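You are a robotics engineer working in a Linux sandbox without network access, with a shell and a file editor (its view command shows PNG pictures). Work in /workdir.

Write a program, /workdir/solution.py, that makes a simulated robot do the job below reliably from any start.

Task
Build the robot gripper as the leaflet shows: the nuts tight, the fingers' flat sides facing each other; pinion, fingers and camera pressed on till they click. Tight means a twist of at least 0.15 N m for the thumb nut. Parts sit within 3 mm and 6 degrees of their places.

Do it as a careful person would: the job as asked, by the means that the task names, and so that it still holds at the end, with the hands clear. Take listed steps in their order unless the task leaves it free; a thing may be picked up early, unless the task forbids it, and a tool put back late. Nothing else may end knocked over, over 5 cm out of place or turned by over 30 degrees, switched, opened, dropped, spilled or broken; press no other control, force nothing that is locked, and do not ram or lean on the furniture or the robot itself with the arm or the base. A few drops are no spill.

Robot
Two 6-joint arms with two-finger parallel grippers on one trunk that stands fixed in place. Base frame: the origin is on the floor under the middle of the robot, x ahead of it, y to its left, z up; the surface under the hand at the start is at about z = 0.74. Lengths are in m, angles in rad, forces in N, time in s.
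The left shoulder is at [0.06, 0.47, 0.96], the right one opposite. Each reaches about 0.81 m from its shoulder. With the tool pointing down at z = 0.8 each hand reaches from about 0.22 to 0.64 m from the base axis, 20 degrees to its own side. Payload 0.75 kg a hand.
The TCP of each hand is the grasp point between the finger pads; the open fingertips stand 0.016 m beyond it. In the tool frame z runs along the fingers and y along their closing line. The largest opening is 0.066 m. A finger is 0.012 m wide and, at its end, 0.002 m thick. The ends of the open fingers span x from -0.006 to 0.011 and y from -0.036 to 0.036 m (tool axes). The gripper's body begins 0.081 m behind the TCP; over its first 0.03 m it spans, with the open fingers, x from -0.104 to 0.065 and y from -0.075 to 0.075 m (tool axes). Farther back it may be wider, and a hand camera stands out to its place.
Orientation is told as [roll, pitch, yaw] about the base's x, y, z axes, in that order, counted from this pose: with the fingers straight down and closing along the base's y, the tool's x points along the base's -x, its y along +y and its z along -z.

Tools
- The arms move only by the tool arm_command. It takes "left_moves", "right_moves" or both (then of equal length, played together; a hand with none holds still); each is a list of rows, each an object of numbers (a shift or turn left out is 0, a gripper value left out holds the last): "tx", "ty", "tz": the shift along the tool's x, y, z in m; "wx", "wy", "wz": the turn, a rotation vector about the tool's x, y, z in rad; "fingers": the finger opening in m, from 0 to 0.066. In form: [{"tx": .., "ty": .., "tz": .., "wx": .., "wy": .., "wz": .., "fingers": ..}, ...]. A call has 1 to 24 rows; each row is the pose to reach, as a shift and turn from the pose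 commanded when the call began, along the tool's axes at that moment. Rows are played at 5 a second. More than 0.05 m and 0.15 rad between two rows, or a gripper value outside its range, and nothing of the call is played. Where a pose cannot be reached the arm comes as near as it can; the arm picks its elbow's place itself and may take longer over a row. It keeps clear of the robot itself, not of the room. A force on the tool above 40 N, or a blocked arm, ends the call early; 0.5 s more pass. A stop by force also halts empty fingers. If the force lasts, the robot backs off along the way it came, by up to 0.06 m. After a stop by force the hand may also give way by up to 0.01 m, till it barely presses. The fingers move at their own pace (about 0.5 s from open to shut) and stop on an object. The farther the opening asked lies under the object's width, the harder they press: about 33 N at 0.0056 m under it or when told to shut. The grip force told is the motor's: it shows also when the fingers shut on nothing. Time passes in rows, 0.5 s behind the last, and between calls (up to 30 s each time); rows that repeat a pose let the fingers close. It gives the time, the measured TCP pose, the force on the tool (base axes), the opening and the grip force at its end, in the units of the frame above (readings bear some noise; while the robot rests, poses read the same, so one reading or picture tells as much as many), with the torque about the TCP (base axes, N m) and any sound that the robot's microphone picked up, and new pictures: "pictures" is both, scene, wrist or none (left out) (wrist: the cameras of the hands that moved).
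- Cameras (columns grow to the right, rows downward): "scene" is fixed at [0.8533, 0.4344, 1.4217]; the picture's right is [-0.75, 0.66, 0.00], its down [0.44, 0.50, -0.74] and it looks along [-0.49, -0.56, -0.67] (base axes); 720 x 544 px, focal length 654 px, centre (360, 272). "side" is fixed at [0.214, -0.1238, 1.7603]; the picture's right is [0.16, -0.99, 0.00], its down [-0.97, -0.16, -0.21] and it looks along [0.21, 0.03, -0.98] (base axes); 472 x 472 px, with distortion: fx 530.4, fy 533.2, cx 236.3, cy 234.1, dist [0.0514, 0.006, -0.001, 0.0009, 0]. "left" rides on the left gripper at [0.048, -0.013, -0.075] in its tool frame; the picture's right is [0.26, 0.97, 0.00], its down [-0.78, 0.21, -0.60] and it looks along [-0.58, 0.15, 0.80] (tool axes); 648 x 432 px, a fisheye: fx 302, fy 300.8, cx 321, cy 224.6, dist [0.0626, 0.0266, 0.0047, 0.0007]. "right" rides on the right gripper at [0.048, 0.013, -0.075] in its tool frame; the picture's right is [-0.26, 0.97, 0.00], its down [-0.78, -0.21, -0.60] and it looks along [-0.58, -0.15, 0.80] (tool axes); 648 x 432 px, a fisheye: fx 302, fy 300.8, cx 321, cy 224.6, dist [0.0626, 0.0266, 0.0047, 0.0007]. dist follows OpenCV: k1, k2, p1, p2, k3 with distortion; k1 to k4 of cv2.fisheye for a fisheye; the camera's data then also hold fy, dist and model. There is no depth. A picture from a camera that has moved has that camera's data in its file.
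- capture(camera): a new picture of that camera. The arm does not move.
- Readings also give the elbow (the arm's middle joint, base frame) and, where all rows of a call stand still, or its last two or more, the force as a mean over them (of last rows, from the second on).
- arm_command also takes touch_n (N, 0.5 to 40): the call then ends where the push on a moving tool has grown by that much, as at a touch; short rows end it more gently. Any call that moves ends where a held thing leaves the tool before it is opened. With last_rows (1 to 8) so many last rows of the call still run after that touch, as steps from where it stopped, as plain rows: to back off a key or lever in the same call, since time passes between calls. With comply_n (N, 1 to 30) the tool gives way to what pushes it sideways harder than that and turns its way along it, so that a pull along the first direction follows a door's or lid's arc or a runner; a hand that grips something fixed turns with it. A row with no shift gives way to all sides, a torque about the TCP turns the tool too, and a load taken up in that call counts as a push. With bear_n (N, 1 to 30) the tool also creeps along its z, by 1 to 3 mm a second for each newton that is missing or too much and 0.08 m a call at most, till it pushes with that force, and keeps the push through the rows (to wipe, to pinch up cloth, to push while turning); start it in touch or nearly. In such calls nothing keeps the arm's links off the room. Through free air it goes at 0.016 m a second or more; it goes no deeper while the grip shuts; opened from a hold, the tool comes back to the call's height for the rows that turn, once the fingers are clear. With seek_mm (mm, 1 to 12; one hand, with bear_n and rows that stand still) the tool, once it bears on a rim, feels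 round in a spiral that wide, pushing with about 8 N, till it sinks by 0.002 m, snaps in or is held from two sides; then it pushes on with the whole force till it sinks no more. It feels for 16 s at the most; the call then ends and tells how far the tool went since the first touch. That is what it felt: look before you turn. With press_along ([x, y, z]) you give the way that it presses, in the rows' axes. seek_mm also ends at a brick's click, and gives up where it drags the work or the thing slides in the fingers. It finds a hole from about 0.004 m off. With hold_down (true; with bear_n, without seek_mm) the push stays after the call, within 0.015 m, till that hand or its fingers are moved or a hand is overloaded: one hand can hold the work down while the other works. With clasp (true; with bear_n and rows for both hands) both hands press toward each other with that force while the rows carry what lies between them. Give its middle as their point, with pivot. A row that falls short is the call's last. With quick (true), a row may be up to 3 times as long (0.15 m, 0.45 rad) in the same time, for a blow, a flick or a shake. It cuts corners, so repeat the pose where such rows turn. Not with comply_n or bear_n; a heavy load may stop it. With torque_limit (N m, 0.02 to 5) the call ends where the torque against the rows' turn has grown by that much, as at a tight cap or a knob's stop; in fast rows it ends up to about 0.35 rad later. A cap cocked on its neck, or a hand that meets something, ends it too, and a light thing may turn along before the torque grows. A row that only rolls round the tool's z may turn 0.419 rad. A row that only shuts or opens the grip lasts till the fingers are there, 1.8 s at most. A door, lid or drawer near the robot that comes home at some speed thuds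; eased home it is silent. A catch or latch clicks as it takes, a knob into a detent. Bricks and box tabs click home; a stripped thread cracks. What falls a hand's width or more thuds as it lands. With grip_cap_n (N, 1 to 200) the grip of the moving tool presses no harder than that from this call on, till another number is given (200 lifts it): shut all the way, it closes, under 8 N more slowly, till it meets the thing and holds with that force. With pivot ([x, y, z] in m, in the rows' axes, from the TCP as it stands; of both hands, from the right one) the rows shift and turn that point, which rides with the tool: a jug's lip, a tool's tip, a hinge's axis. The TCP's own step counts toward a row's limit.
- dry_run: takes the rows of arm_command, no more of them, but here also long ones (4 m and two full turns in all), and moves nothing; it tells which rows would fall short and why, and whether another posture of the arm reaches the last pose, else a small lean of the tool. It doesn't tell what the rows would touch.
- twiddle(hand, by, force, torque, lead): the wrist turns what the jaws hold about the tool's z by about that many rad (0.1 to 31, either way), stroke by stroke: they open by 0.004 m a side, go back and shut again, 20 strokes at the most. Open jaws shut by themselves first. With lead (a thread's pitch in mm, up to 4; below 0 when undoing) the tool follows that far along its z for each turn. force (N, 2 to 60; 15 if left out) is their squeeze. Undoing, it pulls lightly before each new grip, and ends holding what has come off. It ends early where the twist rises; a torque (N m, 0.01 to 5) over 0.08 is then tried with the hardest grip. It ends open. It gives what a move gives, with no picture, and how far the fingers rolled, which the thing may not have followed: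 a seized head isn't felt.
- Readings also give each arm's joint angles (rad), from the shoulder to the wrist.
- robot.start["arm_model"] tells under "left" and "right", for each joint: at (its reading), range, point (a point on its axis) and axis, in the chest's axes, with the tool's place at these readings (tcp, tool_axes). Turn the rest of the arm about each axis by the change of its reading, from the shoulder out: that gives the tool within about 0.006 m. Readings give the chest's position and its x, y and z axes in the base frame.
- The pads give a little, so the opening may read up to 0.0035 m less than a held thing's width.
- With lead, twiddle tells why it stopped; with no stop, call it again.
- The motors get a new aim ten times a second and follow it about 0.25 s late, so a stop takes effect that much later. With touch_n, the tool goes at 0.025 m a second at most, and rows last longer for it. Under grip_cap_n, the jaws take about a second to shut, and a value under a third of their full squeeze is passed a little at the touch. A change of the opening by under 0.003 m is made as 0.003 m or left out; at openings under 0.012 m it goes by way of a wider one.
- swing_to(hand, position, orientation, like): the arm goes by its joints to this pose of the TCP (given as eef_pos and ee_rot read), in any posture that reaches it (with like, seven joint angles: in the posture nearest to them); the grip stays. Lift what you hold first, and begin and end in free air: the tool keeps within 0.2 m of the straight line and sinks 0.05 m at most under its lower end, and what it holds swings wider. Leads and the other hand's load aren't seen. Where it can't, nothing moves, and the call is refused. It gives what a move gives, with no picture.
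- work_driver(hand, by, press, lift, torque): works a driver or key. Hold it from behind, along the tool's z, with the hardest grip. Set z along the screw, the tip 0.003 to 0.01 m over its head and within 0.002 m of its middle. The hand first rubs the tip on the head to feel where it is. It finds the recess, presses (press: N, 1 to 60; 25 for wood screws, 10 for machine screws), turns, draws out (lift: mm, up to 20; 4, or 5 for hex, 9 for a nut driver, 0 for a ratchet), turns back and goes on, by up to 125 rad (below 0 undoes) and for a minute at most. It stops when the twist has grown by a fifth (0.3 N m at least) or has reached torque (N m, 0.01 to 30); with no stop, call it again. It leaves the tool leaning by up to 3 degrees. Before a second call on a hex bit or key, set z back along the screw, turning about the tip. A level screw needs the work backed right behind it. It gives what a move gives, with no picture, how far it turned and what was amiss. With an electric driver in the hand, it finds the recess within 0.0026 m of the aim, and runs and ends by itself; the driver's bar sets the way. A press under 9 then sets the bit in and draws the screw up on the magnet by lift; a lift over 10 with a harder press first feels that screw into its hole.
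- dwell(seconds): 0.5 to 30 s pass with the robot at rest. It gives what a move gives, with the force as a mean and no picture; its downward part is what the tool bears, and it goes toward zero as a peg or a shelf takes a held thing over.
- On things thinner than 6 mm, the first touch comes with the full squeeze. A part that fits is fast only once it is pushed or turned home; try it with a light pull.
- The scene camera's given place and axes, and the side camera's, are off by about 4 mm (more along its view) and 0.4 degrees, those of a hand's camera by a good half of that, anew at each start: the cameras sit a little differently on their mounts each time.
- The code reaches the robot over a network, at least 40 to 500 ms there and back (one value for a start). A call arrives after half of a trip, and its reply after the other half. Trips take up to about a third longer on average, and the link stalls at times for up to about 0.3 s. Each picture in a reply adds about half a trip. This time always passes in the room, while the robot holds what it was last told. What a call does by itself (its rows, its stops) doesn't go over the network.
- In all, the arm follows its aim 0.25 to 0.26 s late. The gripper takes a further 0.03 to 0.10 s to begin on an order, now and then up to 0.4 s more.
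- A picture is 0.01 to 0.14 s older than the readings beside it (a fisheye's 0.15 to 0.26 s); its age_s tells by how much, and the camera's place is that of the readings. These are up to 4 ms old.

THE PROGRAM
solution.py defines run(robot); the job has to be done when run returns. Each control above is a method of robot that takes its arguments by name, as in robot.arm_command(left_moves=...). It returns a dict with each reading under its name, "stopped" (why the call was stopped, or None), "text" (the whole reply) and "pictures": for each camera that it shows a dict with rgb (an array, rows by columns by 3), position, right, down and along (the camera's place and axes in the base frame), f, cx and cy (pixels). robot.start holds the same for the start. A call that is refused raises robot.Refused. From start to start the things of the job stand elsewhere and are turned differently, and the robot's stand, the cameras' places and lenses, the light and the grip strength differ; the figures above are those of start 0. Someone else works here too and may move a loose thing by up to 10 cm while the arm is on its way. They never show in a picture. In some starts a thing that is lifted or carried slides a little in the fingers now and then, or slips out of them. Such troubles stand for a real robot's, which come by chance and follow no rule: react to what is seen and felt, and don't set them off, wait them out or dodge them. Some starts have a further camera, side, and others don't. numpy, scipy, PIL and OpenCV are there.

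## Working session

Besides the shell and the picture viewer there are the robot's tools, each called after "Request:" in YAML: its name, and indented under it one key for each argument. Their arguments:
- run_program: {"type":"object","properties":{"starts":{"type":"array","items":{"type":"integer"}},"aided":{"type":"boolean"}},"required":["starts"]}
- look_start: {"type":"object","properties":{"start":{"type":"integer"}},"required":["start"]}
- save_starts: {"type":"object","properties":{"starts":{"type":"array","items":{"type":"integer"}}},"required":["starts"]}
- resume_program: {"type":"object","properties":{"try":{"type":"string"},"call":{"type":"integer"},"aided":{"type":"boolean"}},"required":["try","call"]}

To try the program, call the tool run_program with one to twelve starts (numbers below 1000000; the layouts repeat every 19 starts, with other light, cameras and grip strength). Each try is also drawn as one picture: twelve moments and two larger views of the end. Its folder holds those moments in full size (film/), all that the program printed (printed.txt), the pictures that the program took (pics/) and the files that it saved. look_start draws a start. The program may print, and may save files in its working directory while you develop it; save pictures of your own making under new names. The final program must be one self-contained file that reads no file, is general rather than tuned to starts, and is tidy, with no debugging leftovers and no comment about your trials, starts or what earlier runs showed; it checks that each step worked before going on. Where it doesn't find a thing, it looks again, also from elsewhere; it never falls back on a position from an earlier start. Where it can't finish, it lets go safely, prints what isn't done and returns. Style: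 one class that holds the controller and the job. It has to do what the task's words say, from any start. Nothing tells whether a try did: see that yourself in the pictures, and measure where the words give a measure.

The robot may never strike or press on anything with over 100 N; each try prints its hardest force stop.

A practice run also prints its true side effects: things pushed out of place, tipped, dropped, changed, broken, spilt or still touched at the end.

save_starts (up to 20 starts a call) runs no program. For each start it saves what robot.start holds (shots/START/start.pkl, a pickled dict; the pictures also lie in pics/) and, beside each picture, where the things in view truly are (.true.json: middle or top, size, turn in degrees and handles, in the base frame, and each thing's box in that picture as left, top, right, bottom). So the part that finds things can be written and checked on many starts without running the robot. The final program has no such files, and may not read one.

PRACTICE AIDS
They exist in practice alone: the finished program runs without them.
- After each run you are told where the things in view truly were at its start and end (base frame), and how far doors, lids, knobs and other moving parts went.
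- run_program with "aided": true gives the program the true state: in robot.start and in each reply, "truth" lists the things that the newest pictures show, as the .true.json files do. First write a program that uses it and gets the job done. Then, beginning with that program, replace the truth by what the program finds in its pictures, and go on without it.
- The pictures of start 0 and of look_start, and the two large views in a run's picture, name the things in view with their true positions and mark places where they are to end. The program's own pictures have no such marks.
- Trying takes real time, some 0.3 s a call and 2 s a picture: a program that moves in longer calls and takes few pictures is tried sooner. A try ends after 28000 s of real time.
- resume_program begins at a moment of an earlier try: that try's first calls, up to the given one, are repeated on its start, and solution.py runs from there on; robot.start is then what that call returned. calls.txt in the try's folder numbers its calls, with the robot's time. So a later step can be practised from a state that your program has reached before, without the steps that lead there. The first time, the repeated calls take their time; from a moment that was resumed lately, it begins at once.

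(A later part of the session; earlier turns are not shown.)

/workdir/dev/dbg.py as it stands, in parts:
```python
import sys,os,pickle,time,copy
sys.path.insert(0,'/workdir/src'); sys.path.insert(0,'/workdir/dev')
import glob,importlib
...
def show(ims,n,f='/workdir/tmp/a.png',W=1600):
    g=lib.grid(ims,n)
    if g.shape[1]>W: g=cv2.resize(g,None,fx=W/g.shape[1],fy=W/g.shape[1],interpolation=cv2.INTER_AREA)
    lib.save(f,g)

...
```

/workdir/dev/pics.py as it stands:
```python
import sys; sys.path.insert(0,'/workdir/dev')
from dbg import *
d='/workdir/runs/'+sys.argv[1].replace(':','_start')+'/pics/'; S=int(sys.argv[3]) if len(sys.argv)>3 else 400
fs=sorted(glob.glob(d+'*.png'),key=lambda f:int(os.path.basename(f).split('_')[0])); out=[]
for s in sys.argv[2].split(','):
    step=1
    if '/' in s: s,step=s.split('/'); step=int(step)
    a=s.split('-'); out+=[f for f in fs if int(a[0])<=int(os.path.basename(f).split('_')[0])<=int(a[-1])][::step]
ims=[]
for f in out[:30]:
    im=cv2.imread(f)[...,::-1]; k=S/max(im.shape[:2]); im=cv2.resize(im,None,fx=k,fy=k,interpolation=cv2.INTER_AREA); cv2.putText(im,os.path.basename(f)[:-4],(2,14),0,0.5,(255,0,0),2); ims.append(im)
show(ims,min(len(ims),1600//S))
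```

View /workdir/tmp/a.png

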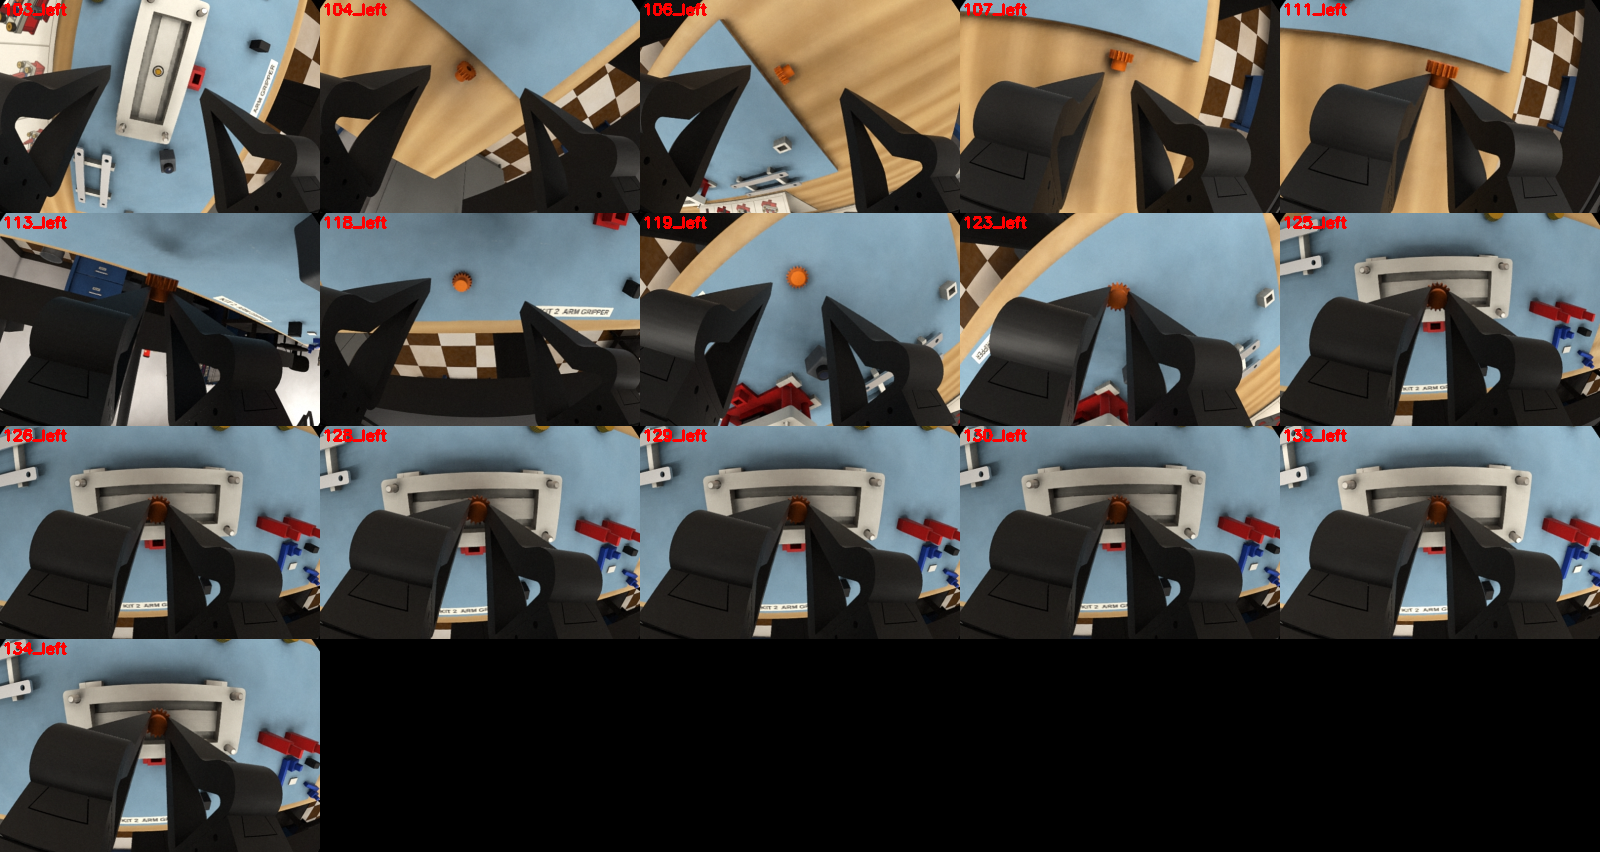

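```bash
cd /workdir && python dev/pics.py 038:41 150-560/6 320; cp tmp/a.png tmp/b.png; python dev/pics.py 038:39 235-520/3 320; grep swing_to runs/038_start41/calls.txt | awk '{printf "%s(%s) ",$1,$2}'
```

```text
1(1.5) 3(5.4) 357(1048.9) 480(1396.3) 590(1705.2) 
```

View /workdir/tmp/b.png

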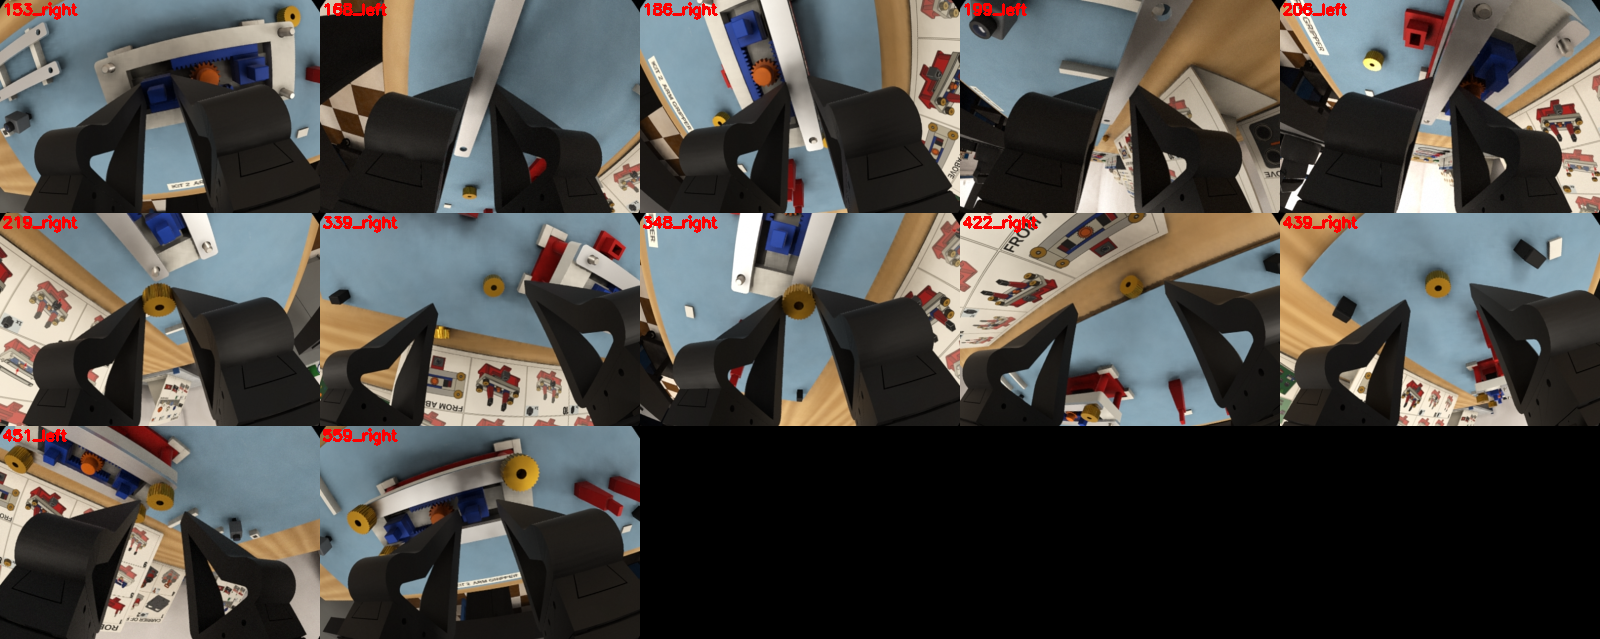

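View /workdir/tmp/a.png

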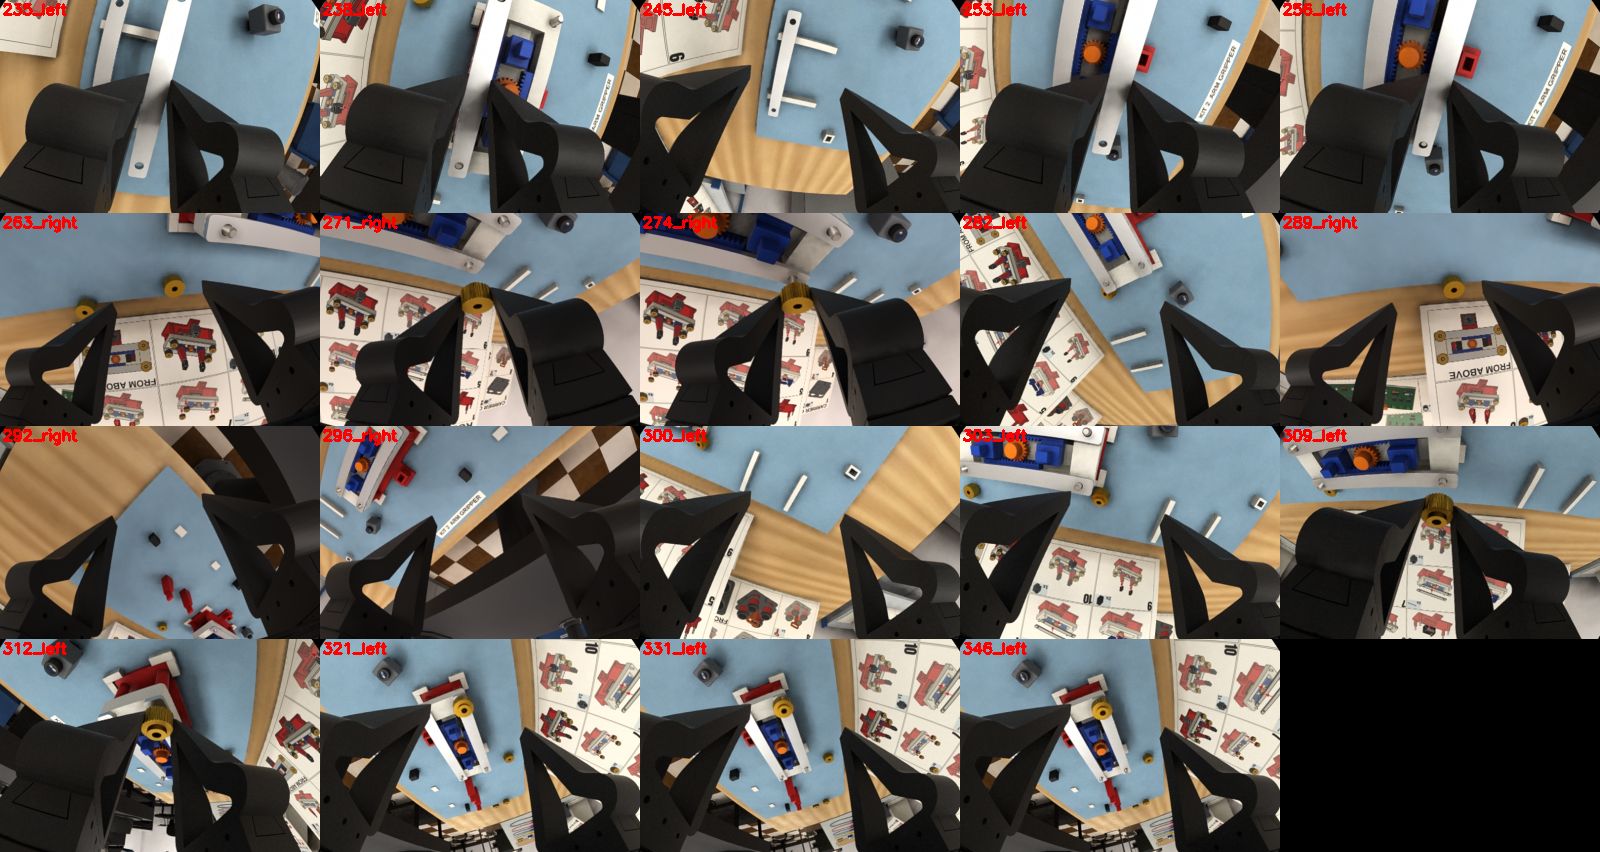

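```bash
cd /workdir && python dev/pics.py 038:39 270-283,302-321 320; cp tmp/a.png tmp/b.png; python dev/pics.py 038:39 322-1000 320; ls runs/038_start39/pics | grep png | awk -F_ '$1>320{printf "%s ",$1}'
```

```text
1042 1043 321 328 329 331 343 344 346 357 522 685 860 861 866 
```

View /workdir/tmp/b.png

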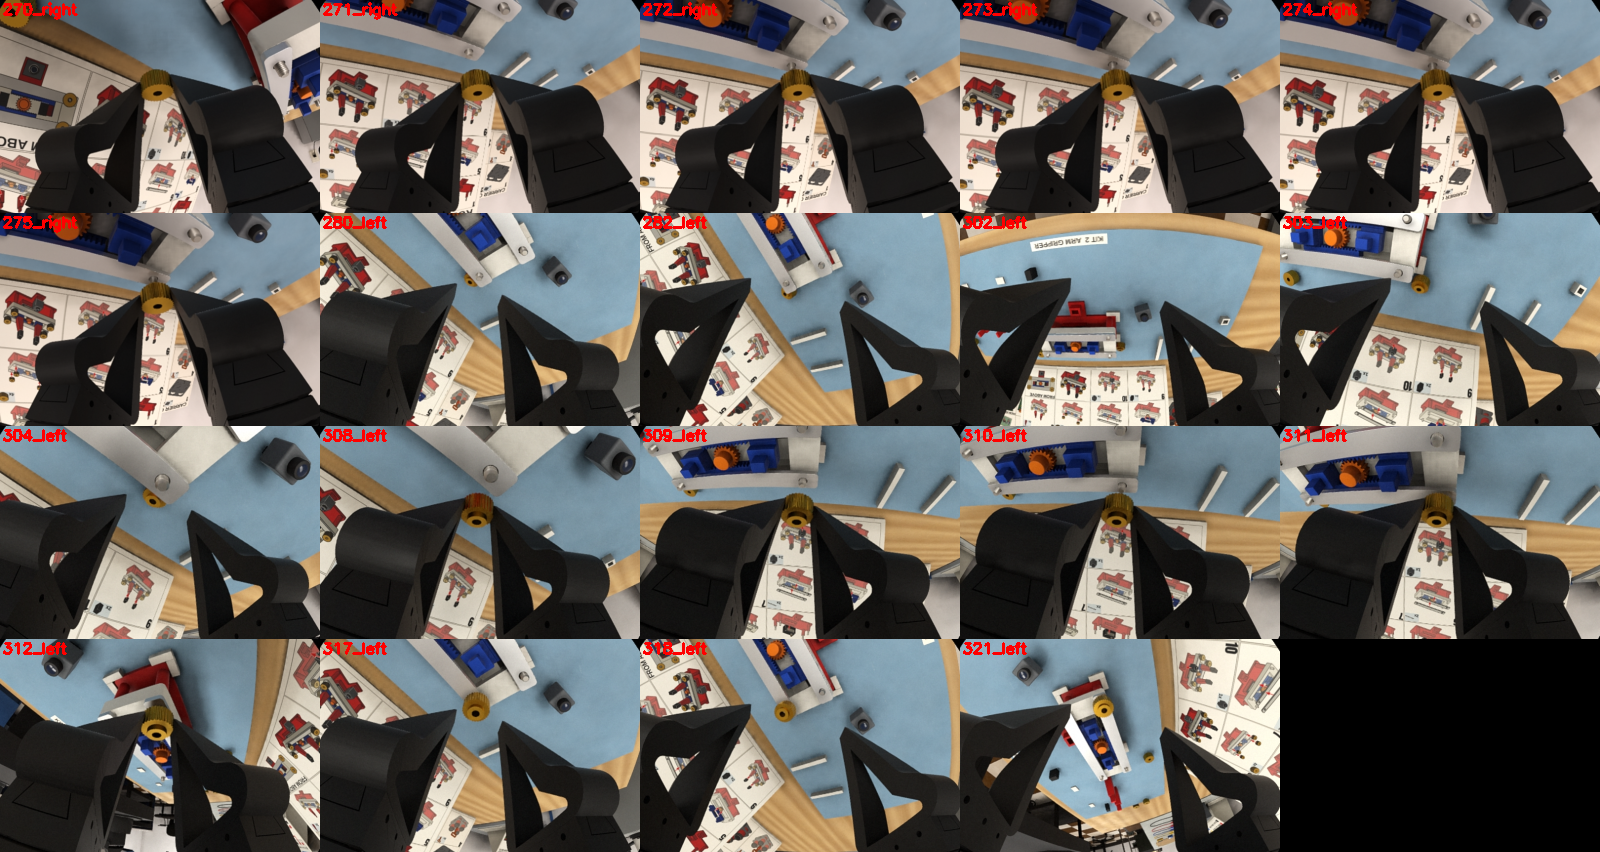

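View /workdir/tmp/a.png

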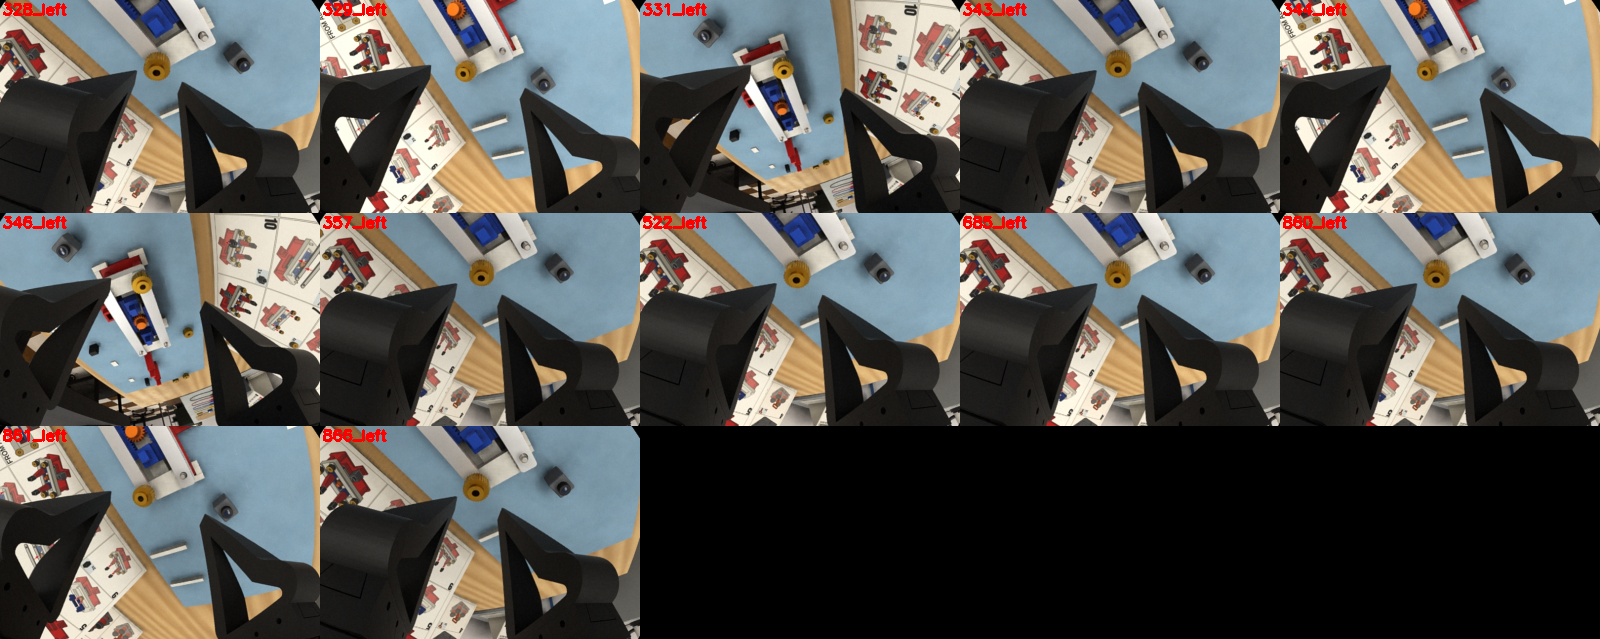

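```bash
cd /workdir && ls runs/038_start41/film; python - <<'E'
import sys; sys.path.insert(0,'/workdir/dev')
from dbg import *
fs=sorted(glob.glob('/workdir/runs/038_start41/film/*.png'))
ims=[]
for f in fs:
    im=cv2.imread(f)[...,::-1]
    if im.shape[0]!=544: continue
    c=cv2.resize(im[200:380,250:430],None,fx=2.2,fy=2.2,interpolation=cv2.INTER_CUBIC); cv2.putText(c,os.path.basename(f),(2,14),0,0.5,(255,0,0),2); ims.append(c)
show(ims,4)
E
```

```text
00_0s.png
01_59s.png
02_146s.png
03_233s.png
04_361s.png
05_558s.png
06_854s.png
07_1058s.png
08_1305s.png
09_1613s.png
10_2096s.png
11_2482s.pngTraceback (most recent call last):
  File "<stdin>", line 9, in <module>
  File "/workdir/dev/dbg.py", line 21, in show
    g=lib.grid(ims,n)
  File "/workdir/dev/lib.py", line 49, in grid
    h=max(i.shape[0] for i in ims); w=max(i.shape[1] for i in ims)
ValueError: max() iterable argument is empty
```

View /workdir/tmp/a.png

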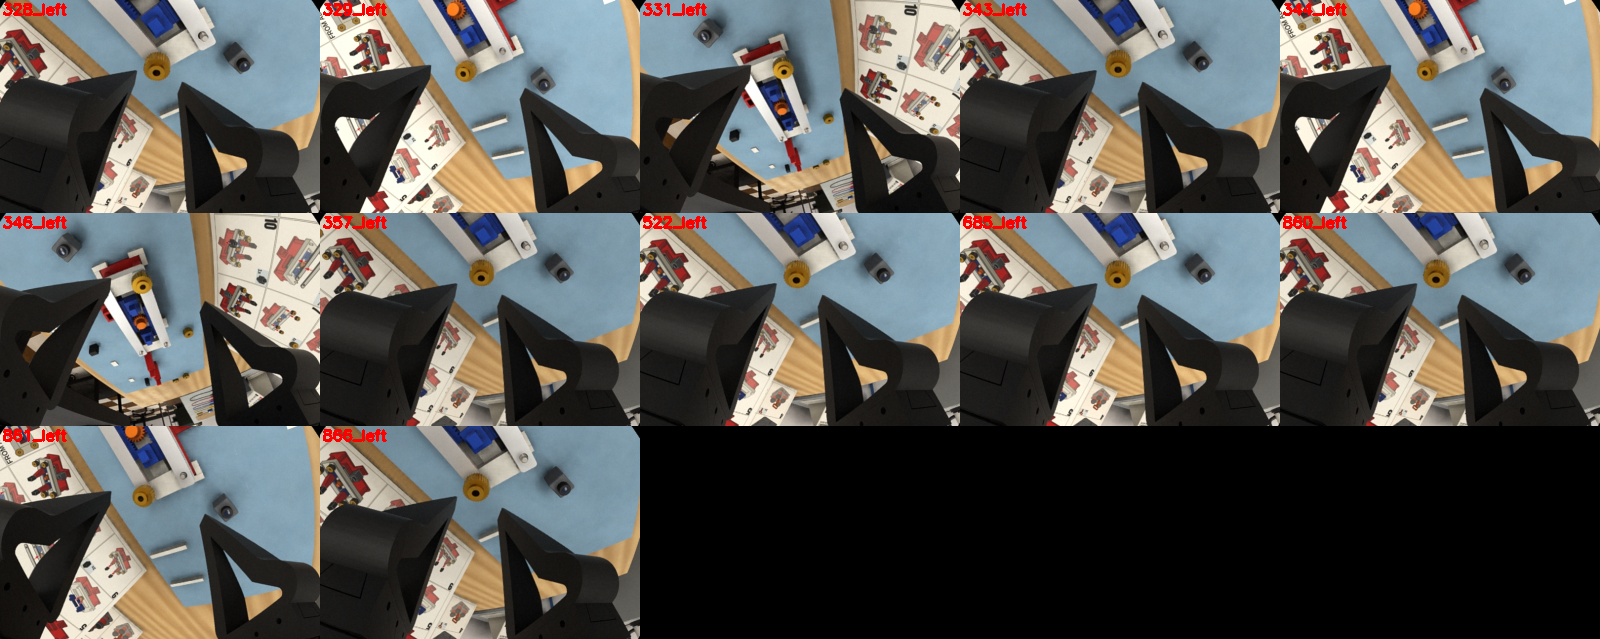

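```bash
cd /workdir && python - <<'E'
import sys; sys.path.insert(0,'/workdir/dev')
from dbg import *
fs=sorted(glob.glob('/workdir/runs/038_start41/film/*.png'))
ims=[]
for f in fs:
    im=cv2.imread(f)[...,::-1]; h,w=im.shape[:2]
    c=cv2.resize(im[int(.37*h):int(.70*h),int(.35*w):int(.60*w)],(400,400),interpolation=cv2.INTER_CUBIC); cv2.putText(c,os.path.basename(f),(2,14),0,0.5,(255,0,0),2); ims.append(c)
print(h,w)
show(ims,4)
E
```

```text
400 640
```

View /workdir/tmp/a.png

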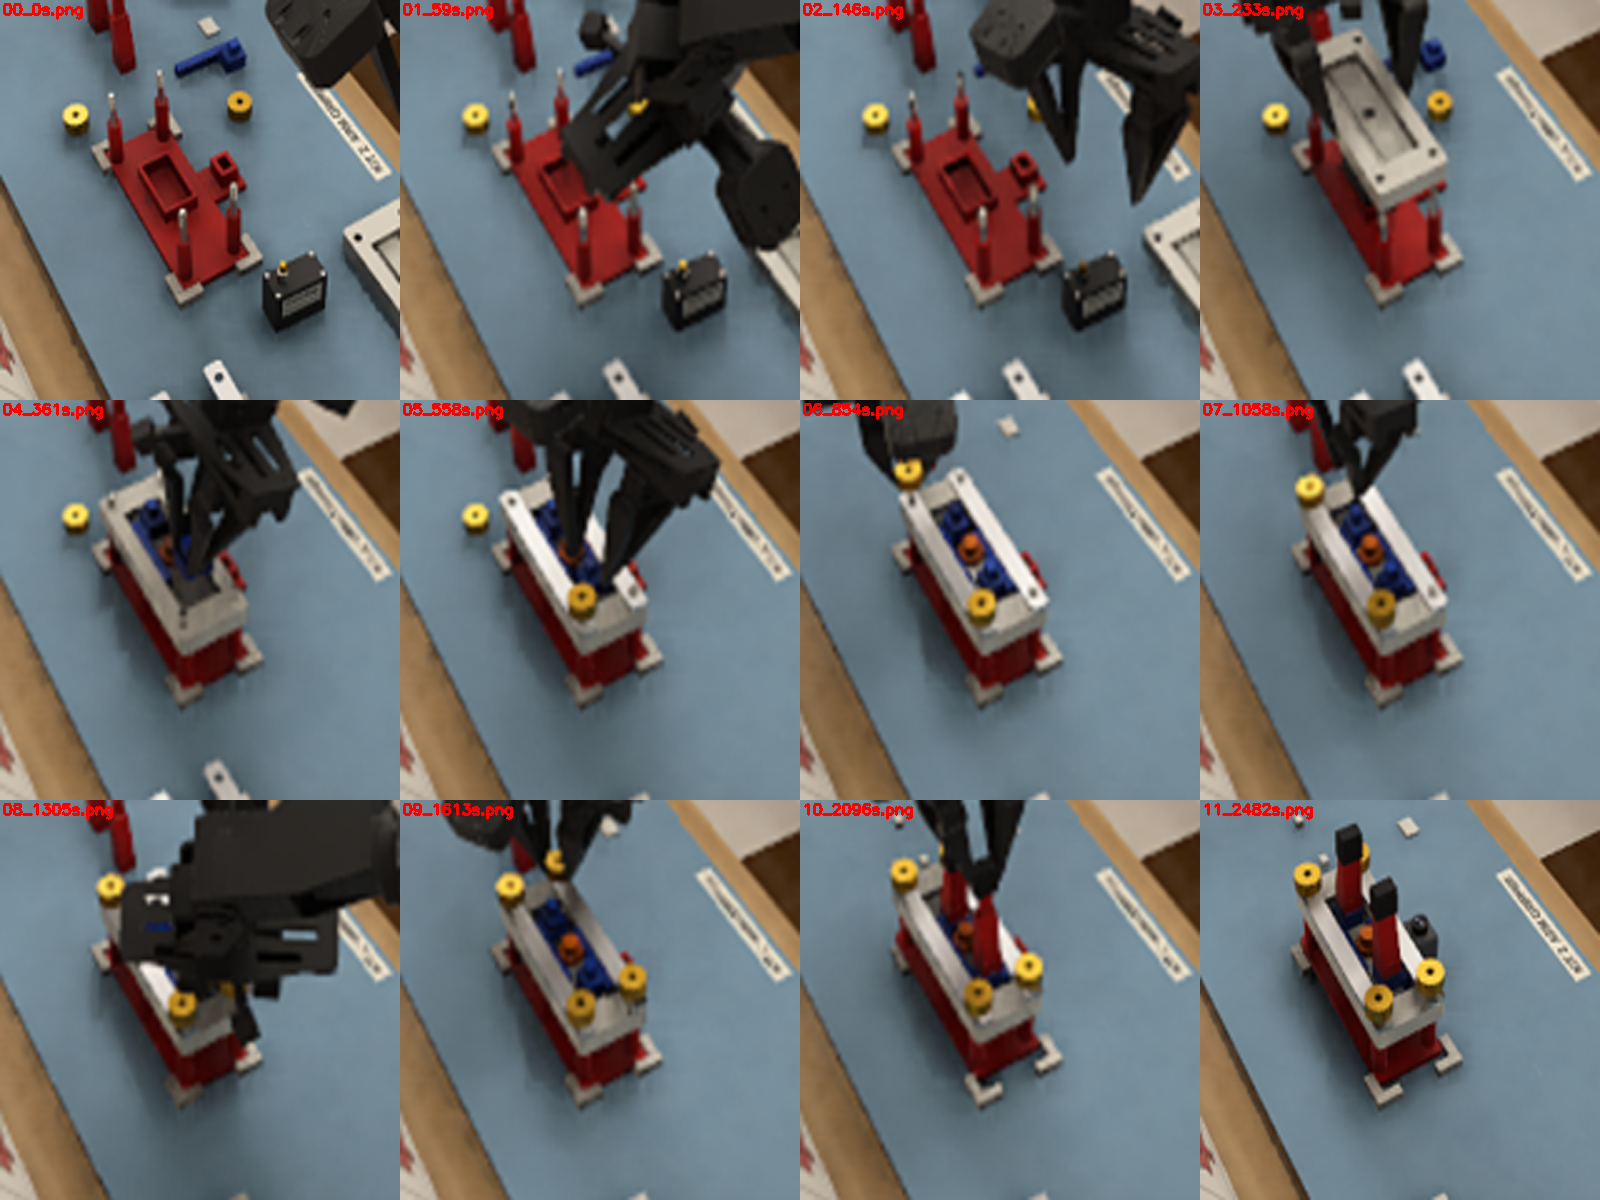

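```bash
cd /workdir && ls runs/038_start41/pics | grep png | awk -F_ '$1>540{printf "%s ",$1}'; python dev/pics.py 038:41 560-745 320
```

```text
542 545 549 552 553 559 561 563 568 569 575 577 580 581 582 585 586 587 588 589 594 656 657 658 661 663 664 665 668 671 676 679 680 681 688 689 691 692 693 694 695 696 701 704 705 706 709 710 711 712 716 717 722 723 728 729 731 735 736 737 739 740 741 743 744 746 747 752 754 758 759 762 763 764 765 772 775 777 778 779 782 784 785 786 787 788 789 790 791 796 797 798 799 800 801 803 804 805 806 807 808 809 810 812 816 817 820 821 822 823 829 832 833 835 837 839 842 846 847 854 855 859 861 864 865 866 867 868 869 870 871 872 873 874 875 876 877 878 880 881 885 888 890 891 893 895 898 899 901 903 906 907 908 910 912 914 917 920 922 925 928 929 
```

View /workdir/tmp/a.png

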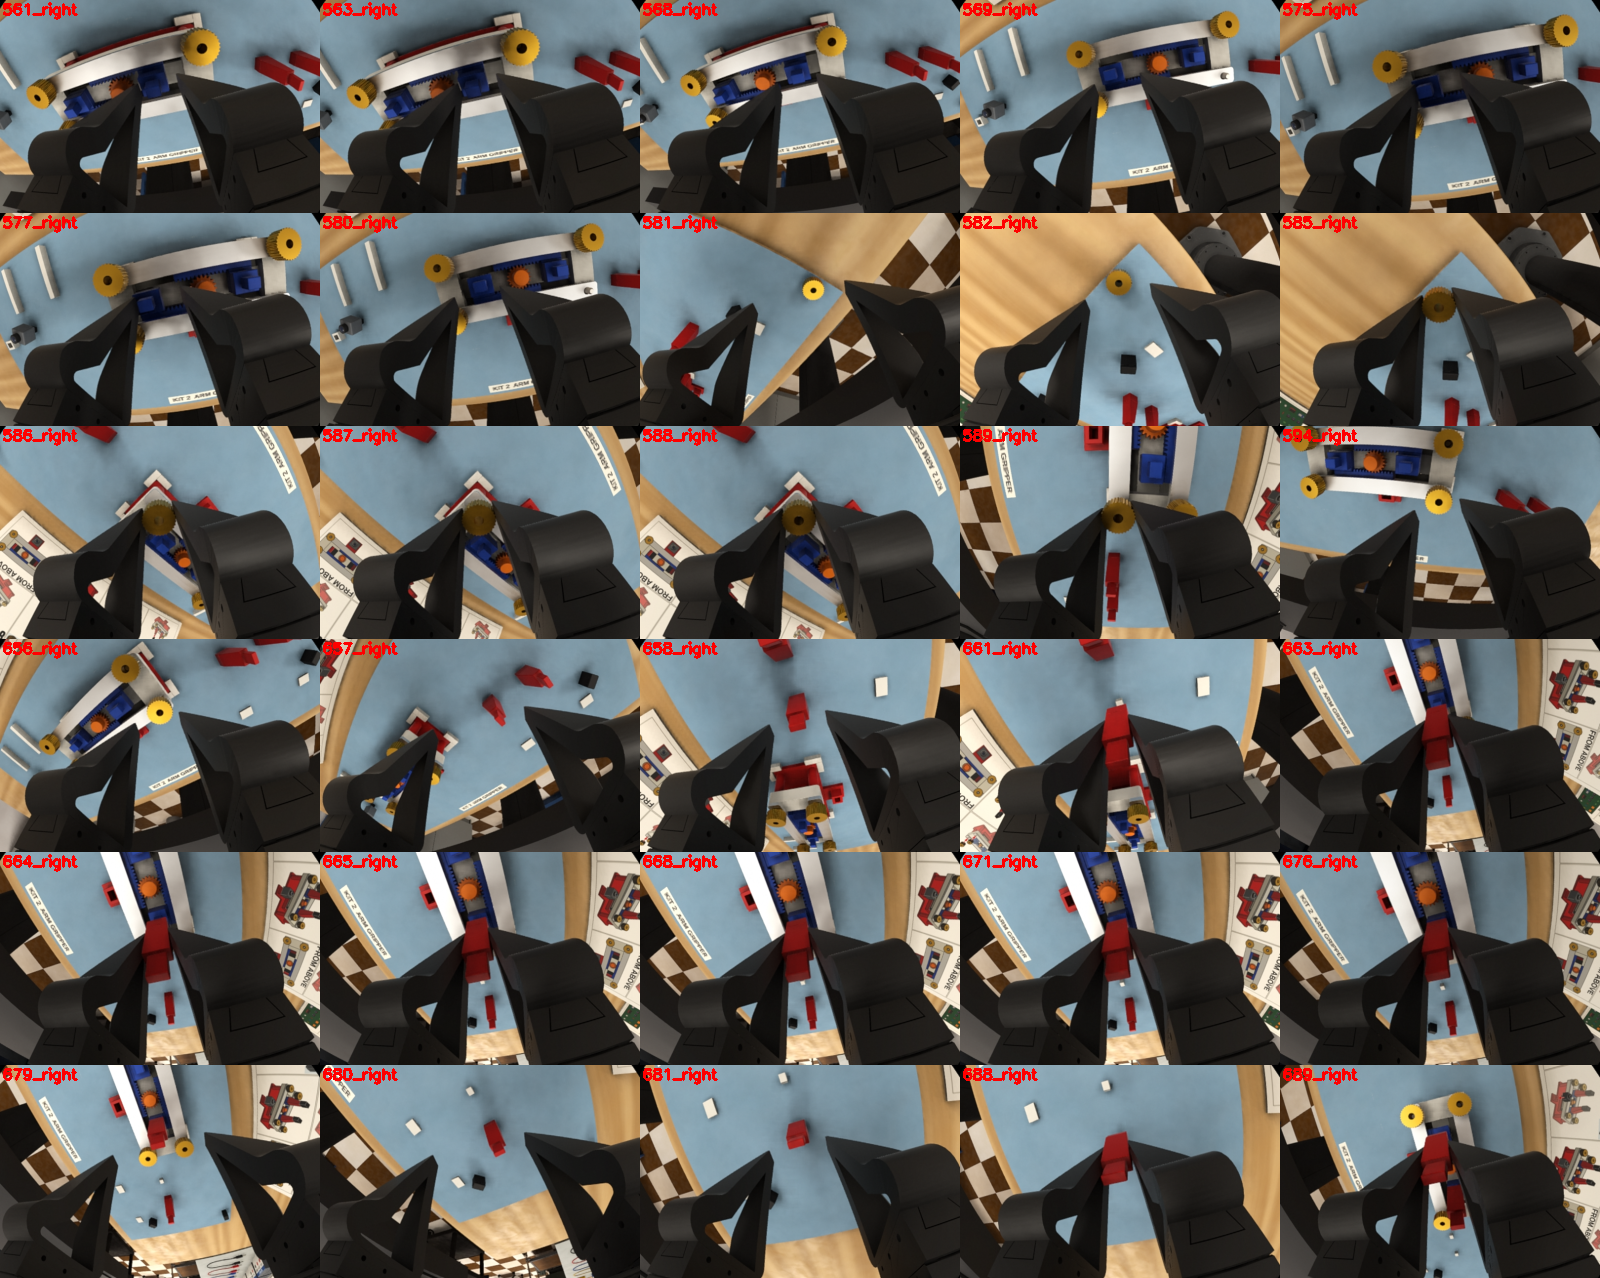

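```bash
cd /workdir && python dev/pics.py 038:41 689-762 320
```

```text
(no output)
```

View /workdir/tmp/a.png

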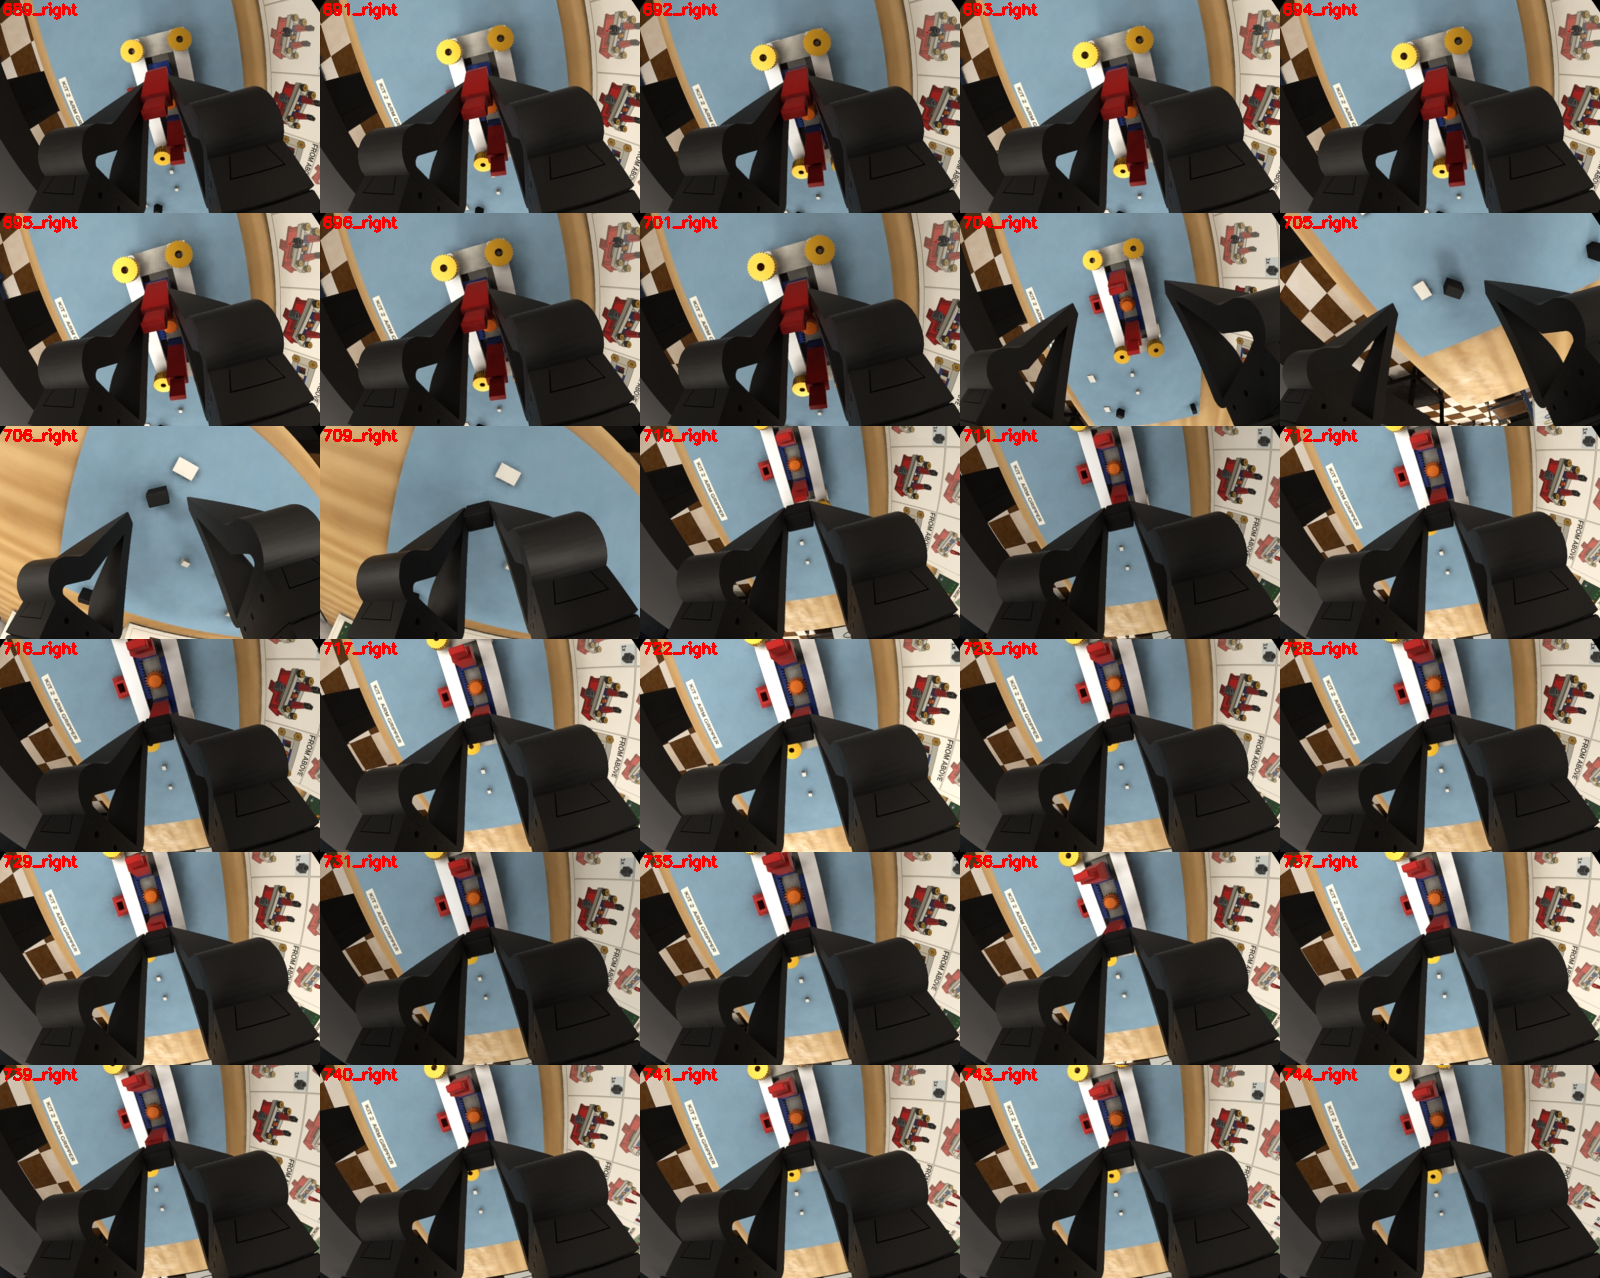

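```bash
cd /workdir && for s in 55 48; do grep swing_to runs/038_start$s/calls.txt | awk '{printf "%s(%s) ",$1,$2}'; echo; done; python dev/pics.py 038:55 32-110 320; cp tmp/a.png tmp/b.png; python dev/pics.py 038:48 32-110 320
```

```text
1(1.4) 3(5.2) 54(189.4) 64(214.5) 72(236.4) 305(797.4) 410(1060.6) 485(1280.2) 574(1542.3) 680(1819.5) 
1(1.4) 3(5.1) 334(906.6) 476(1242.6) 554(1472.8) 
```

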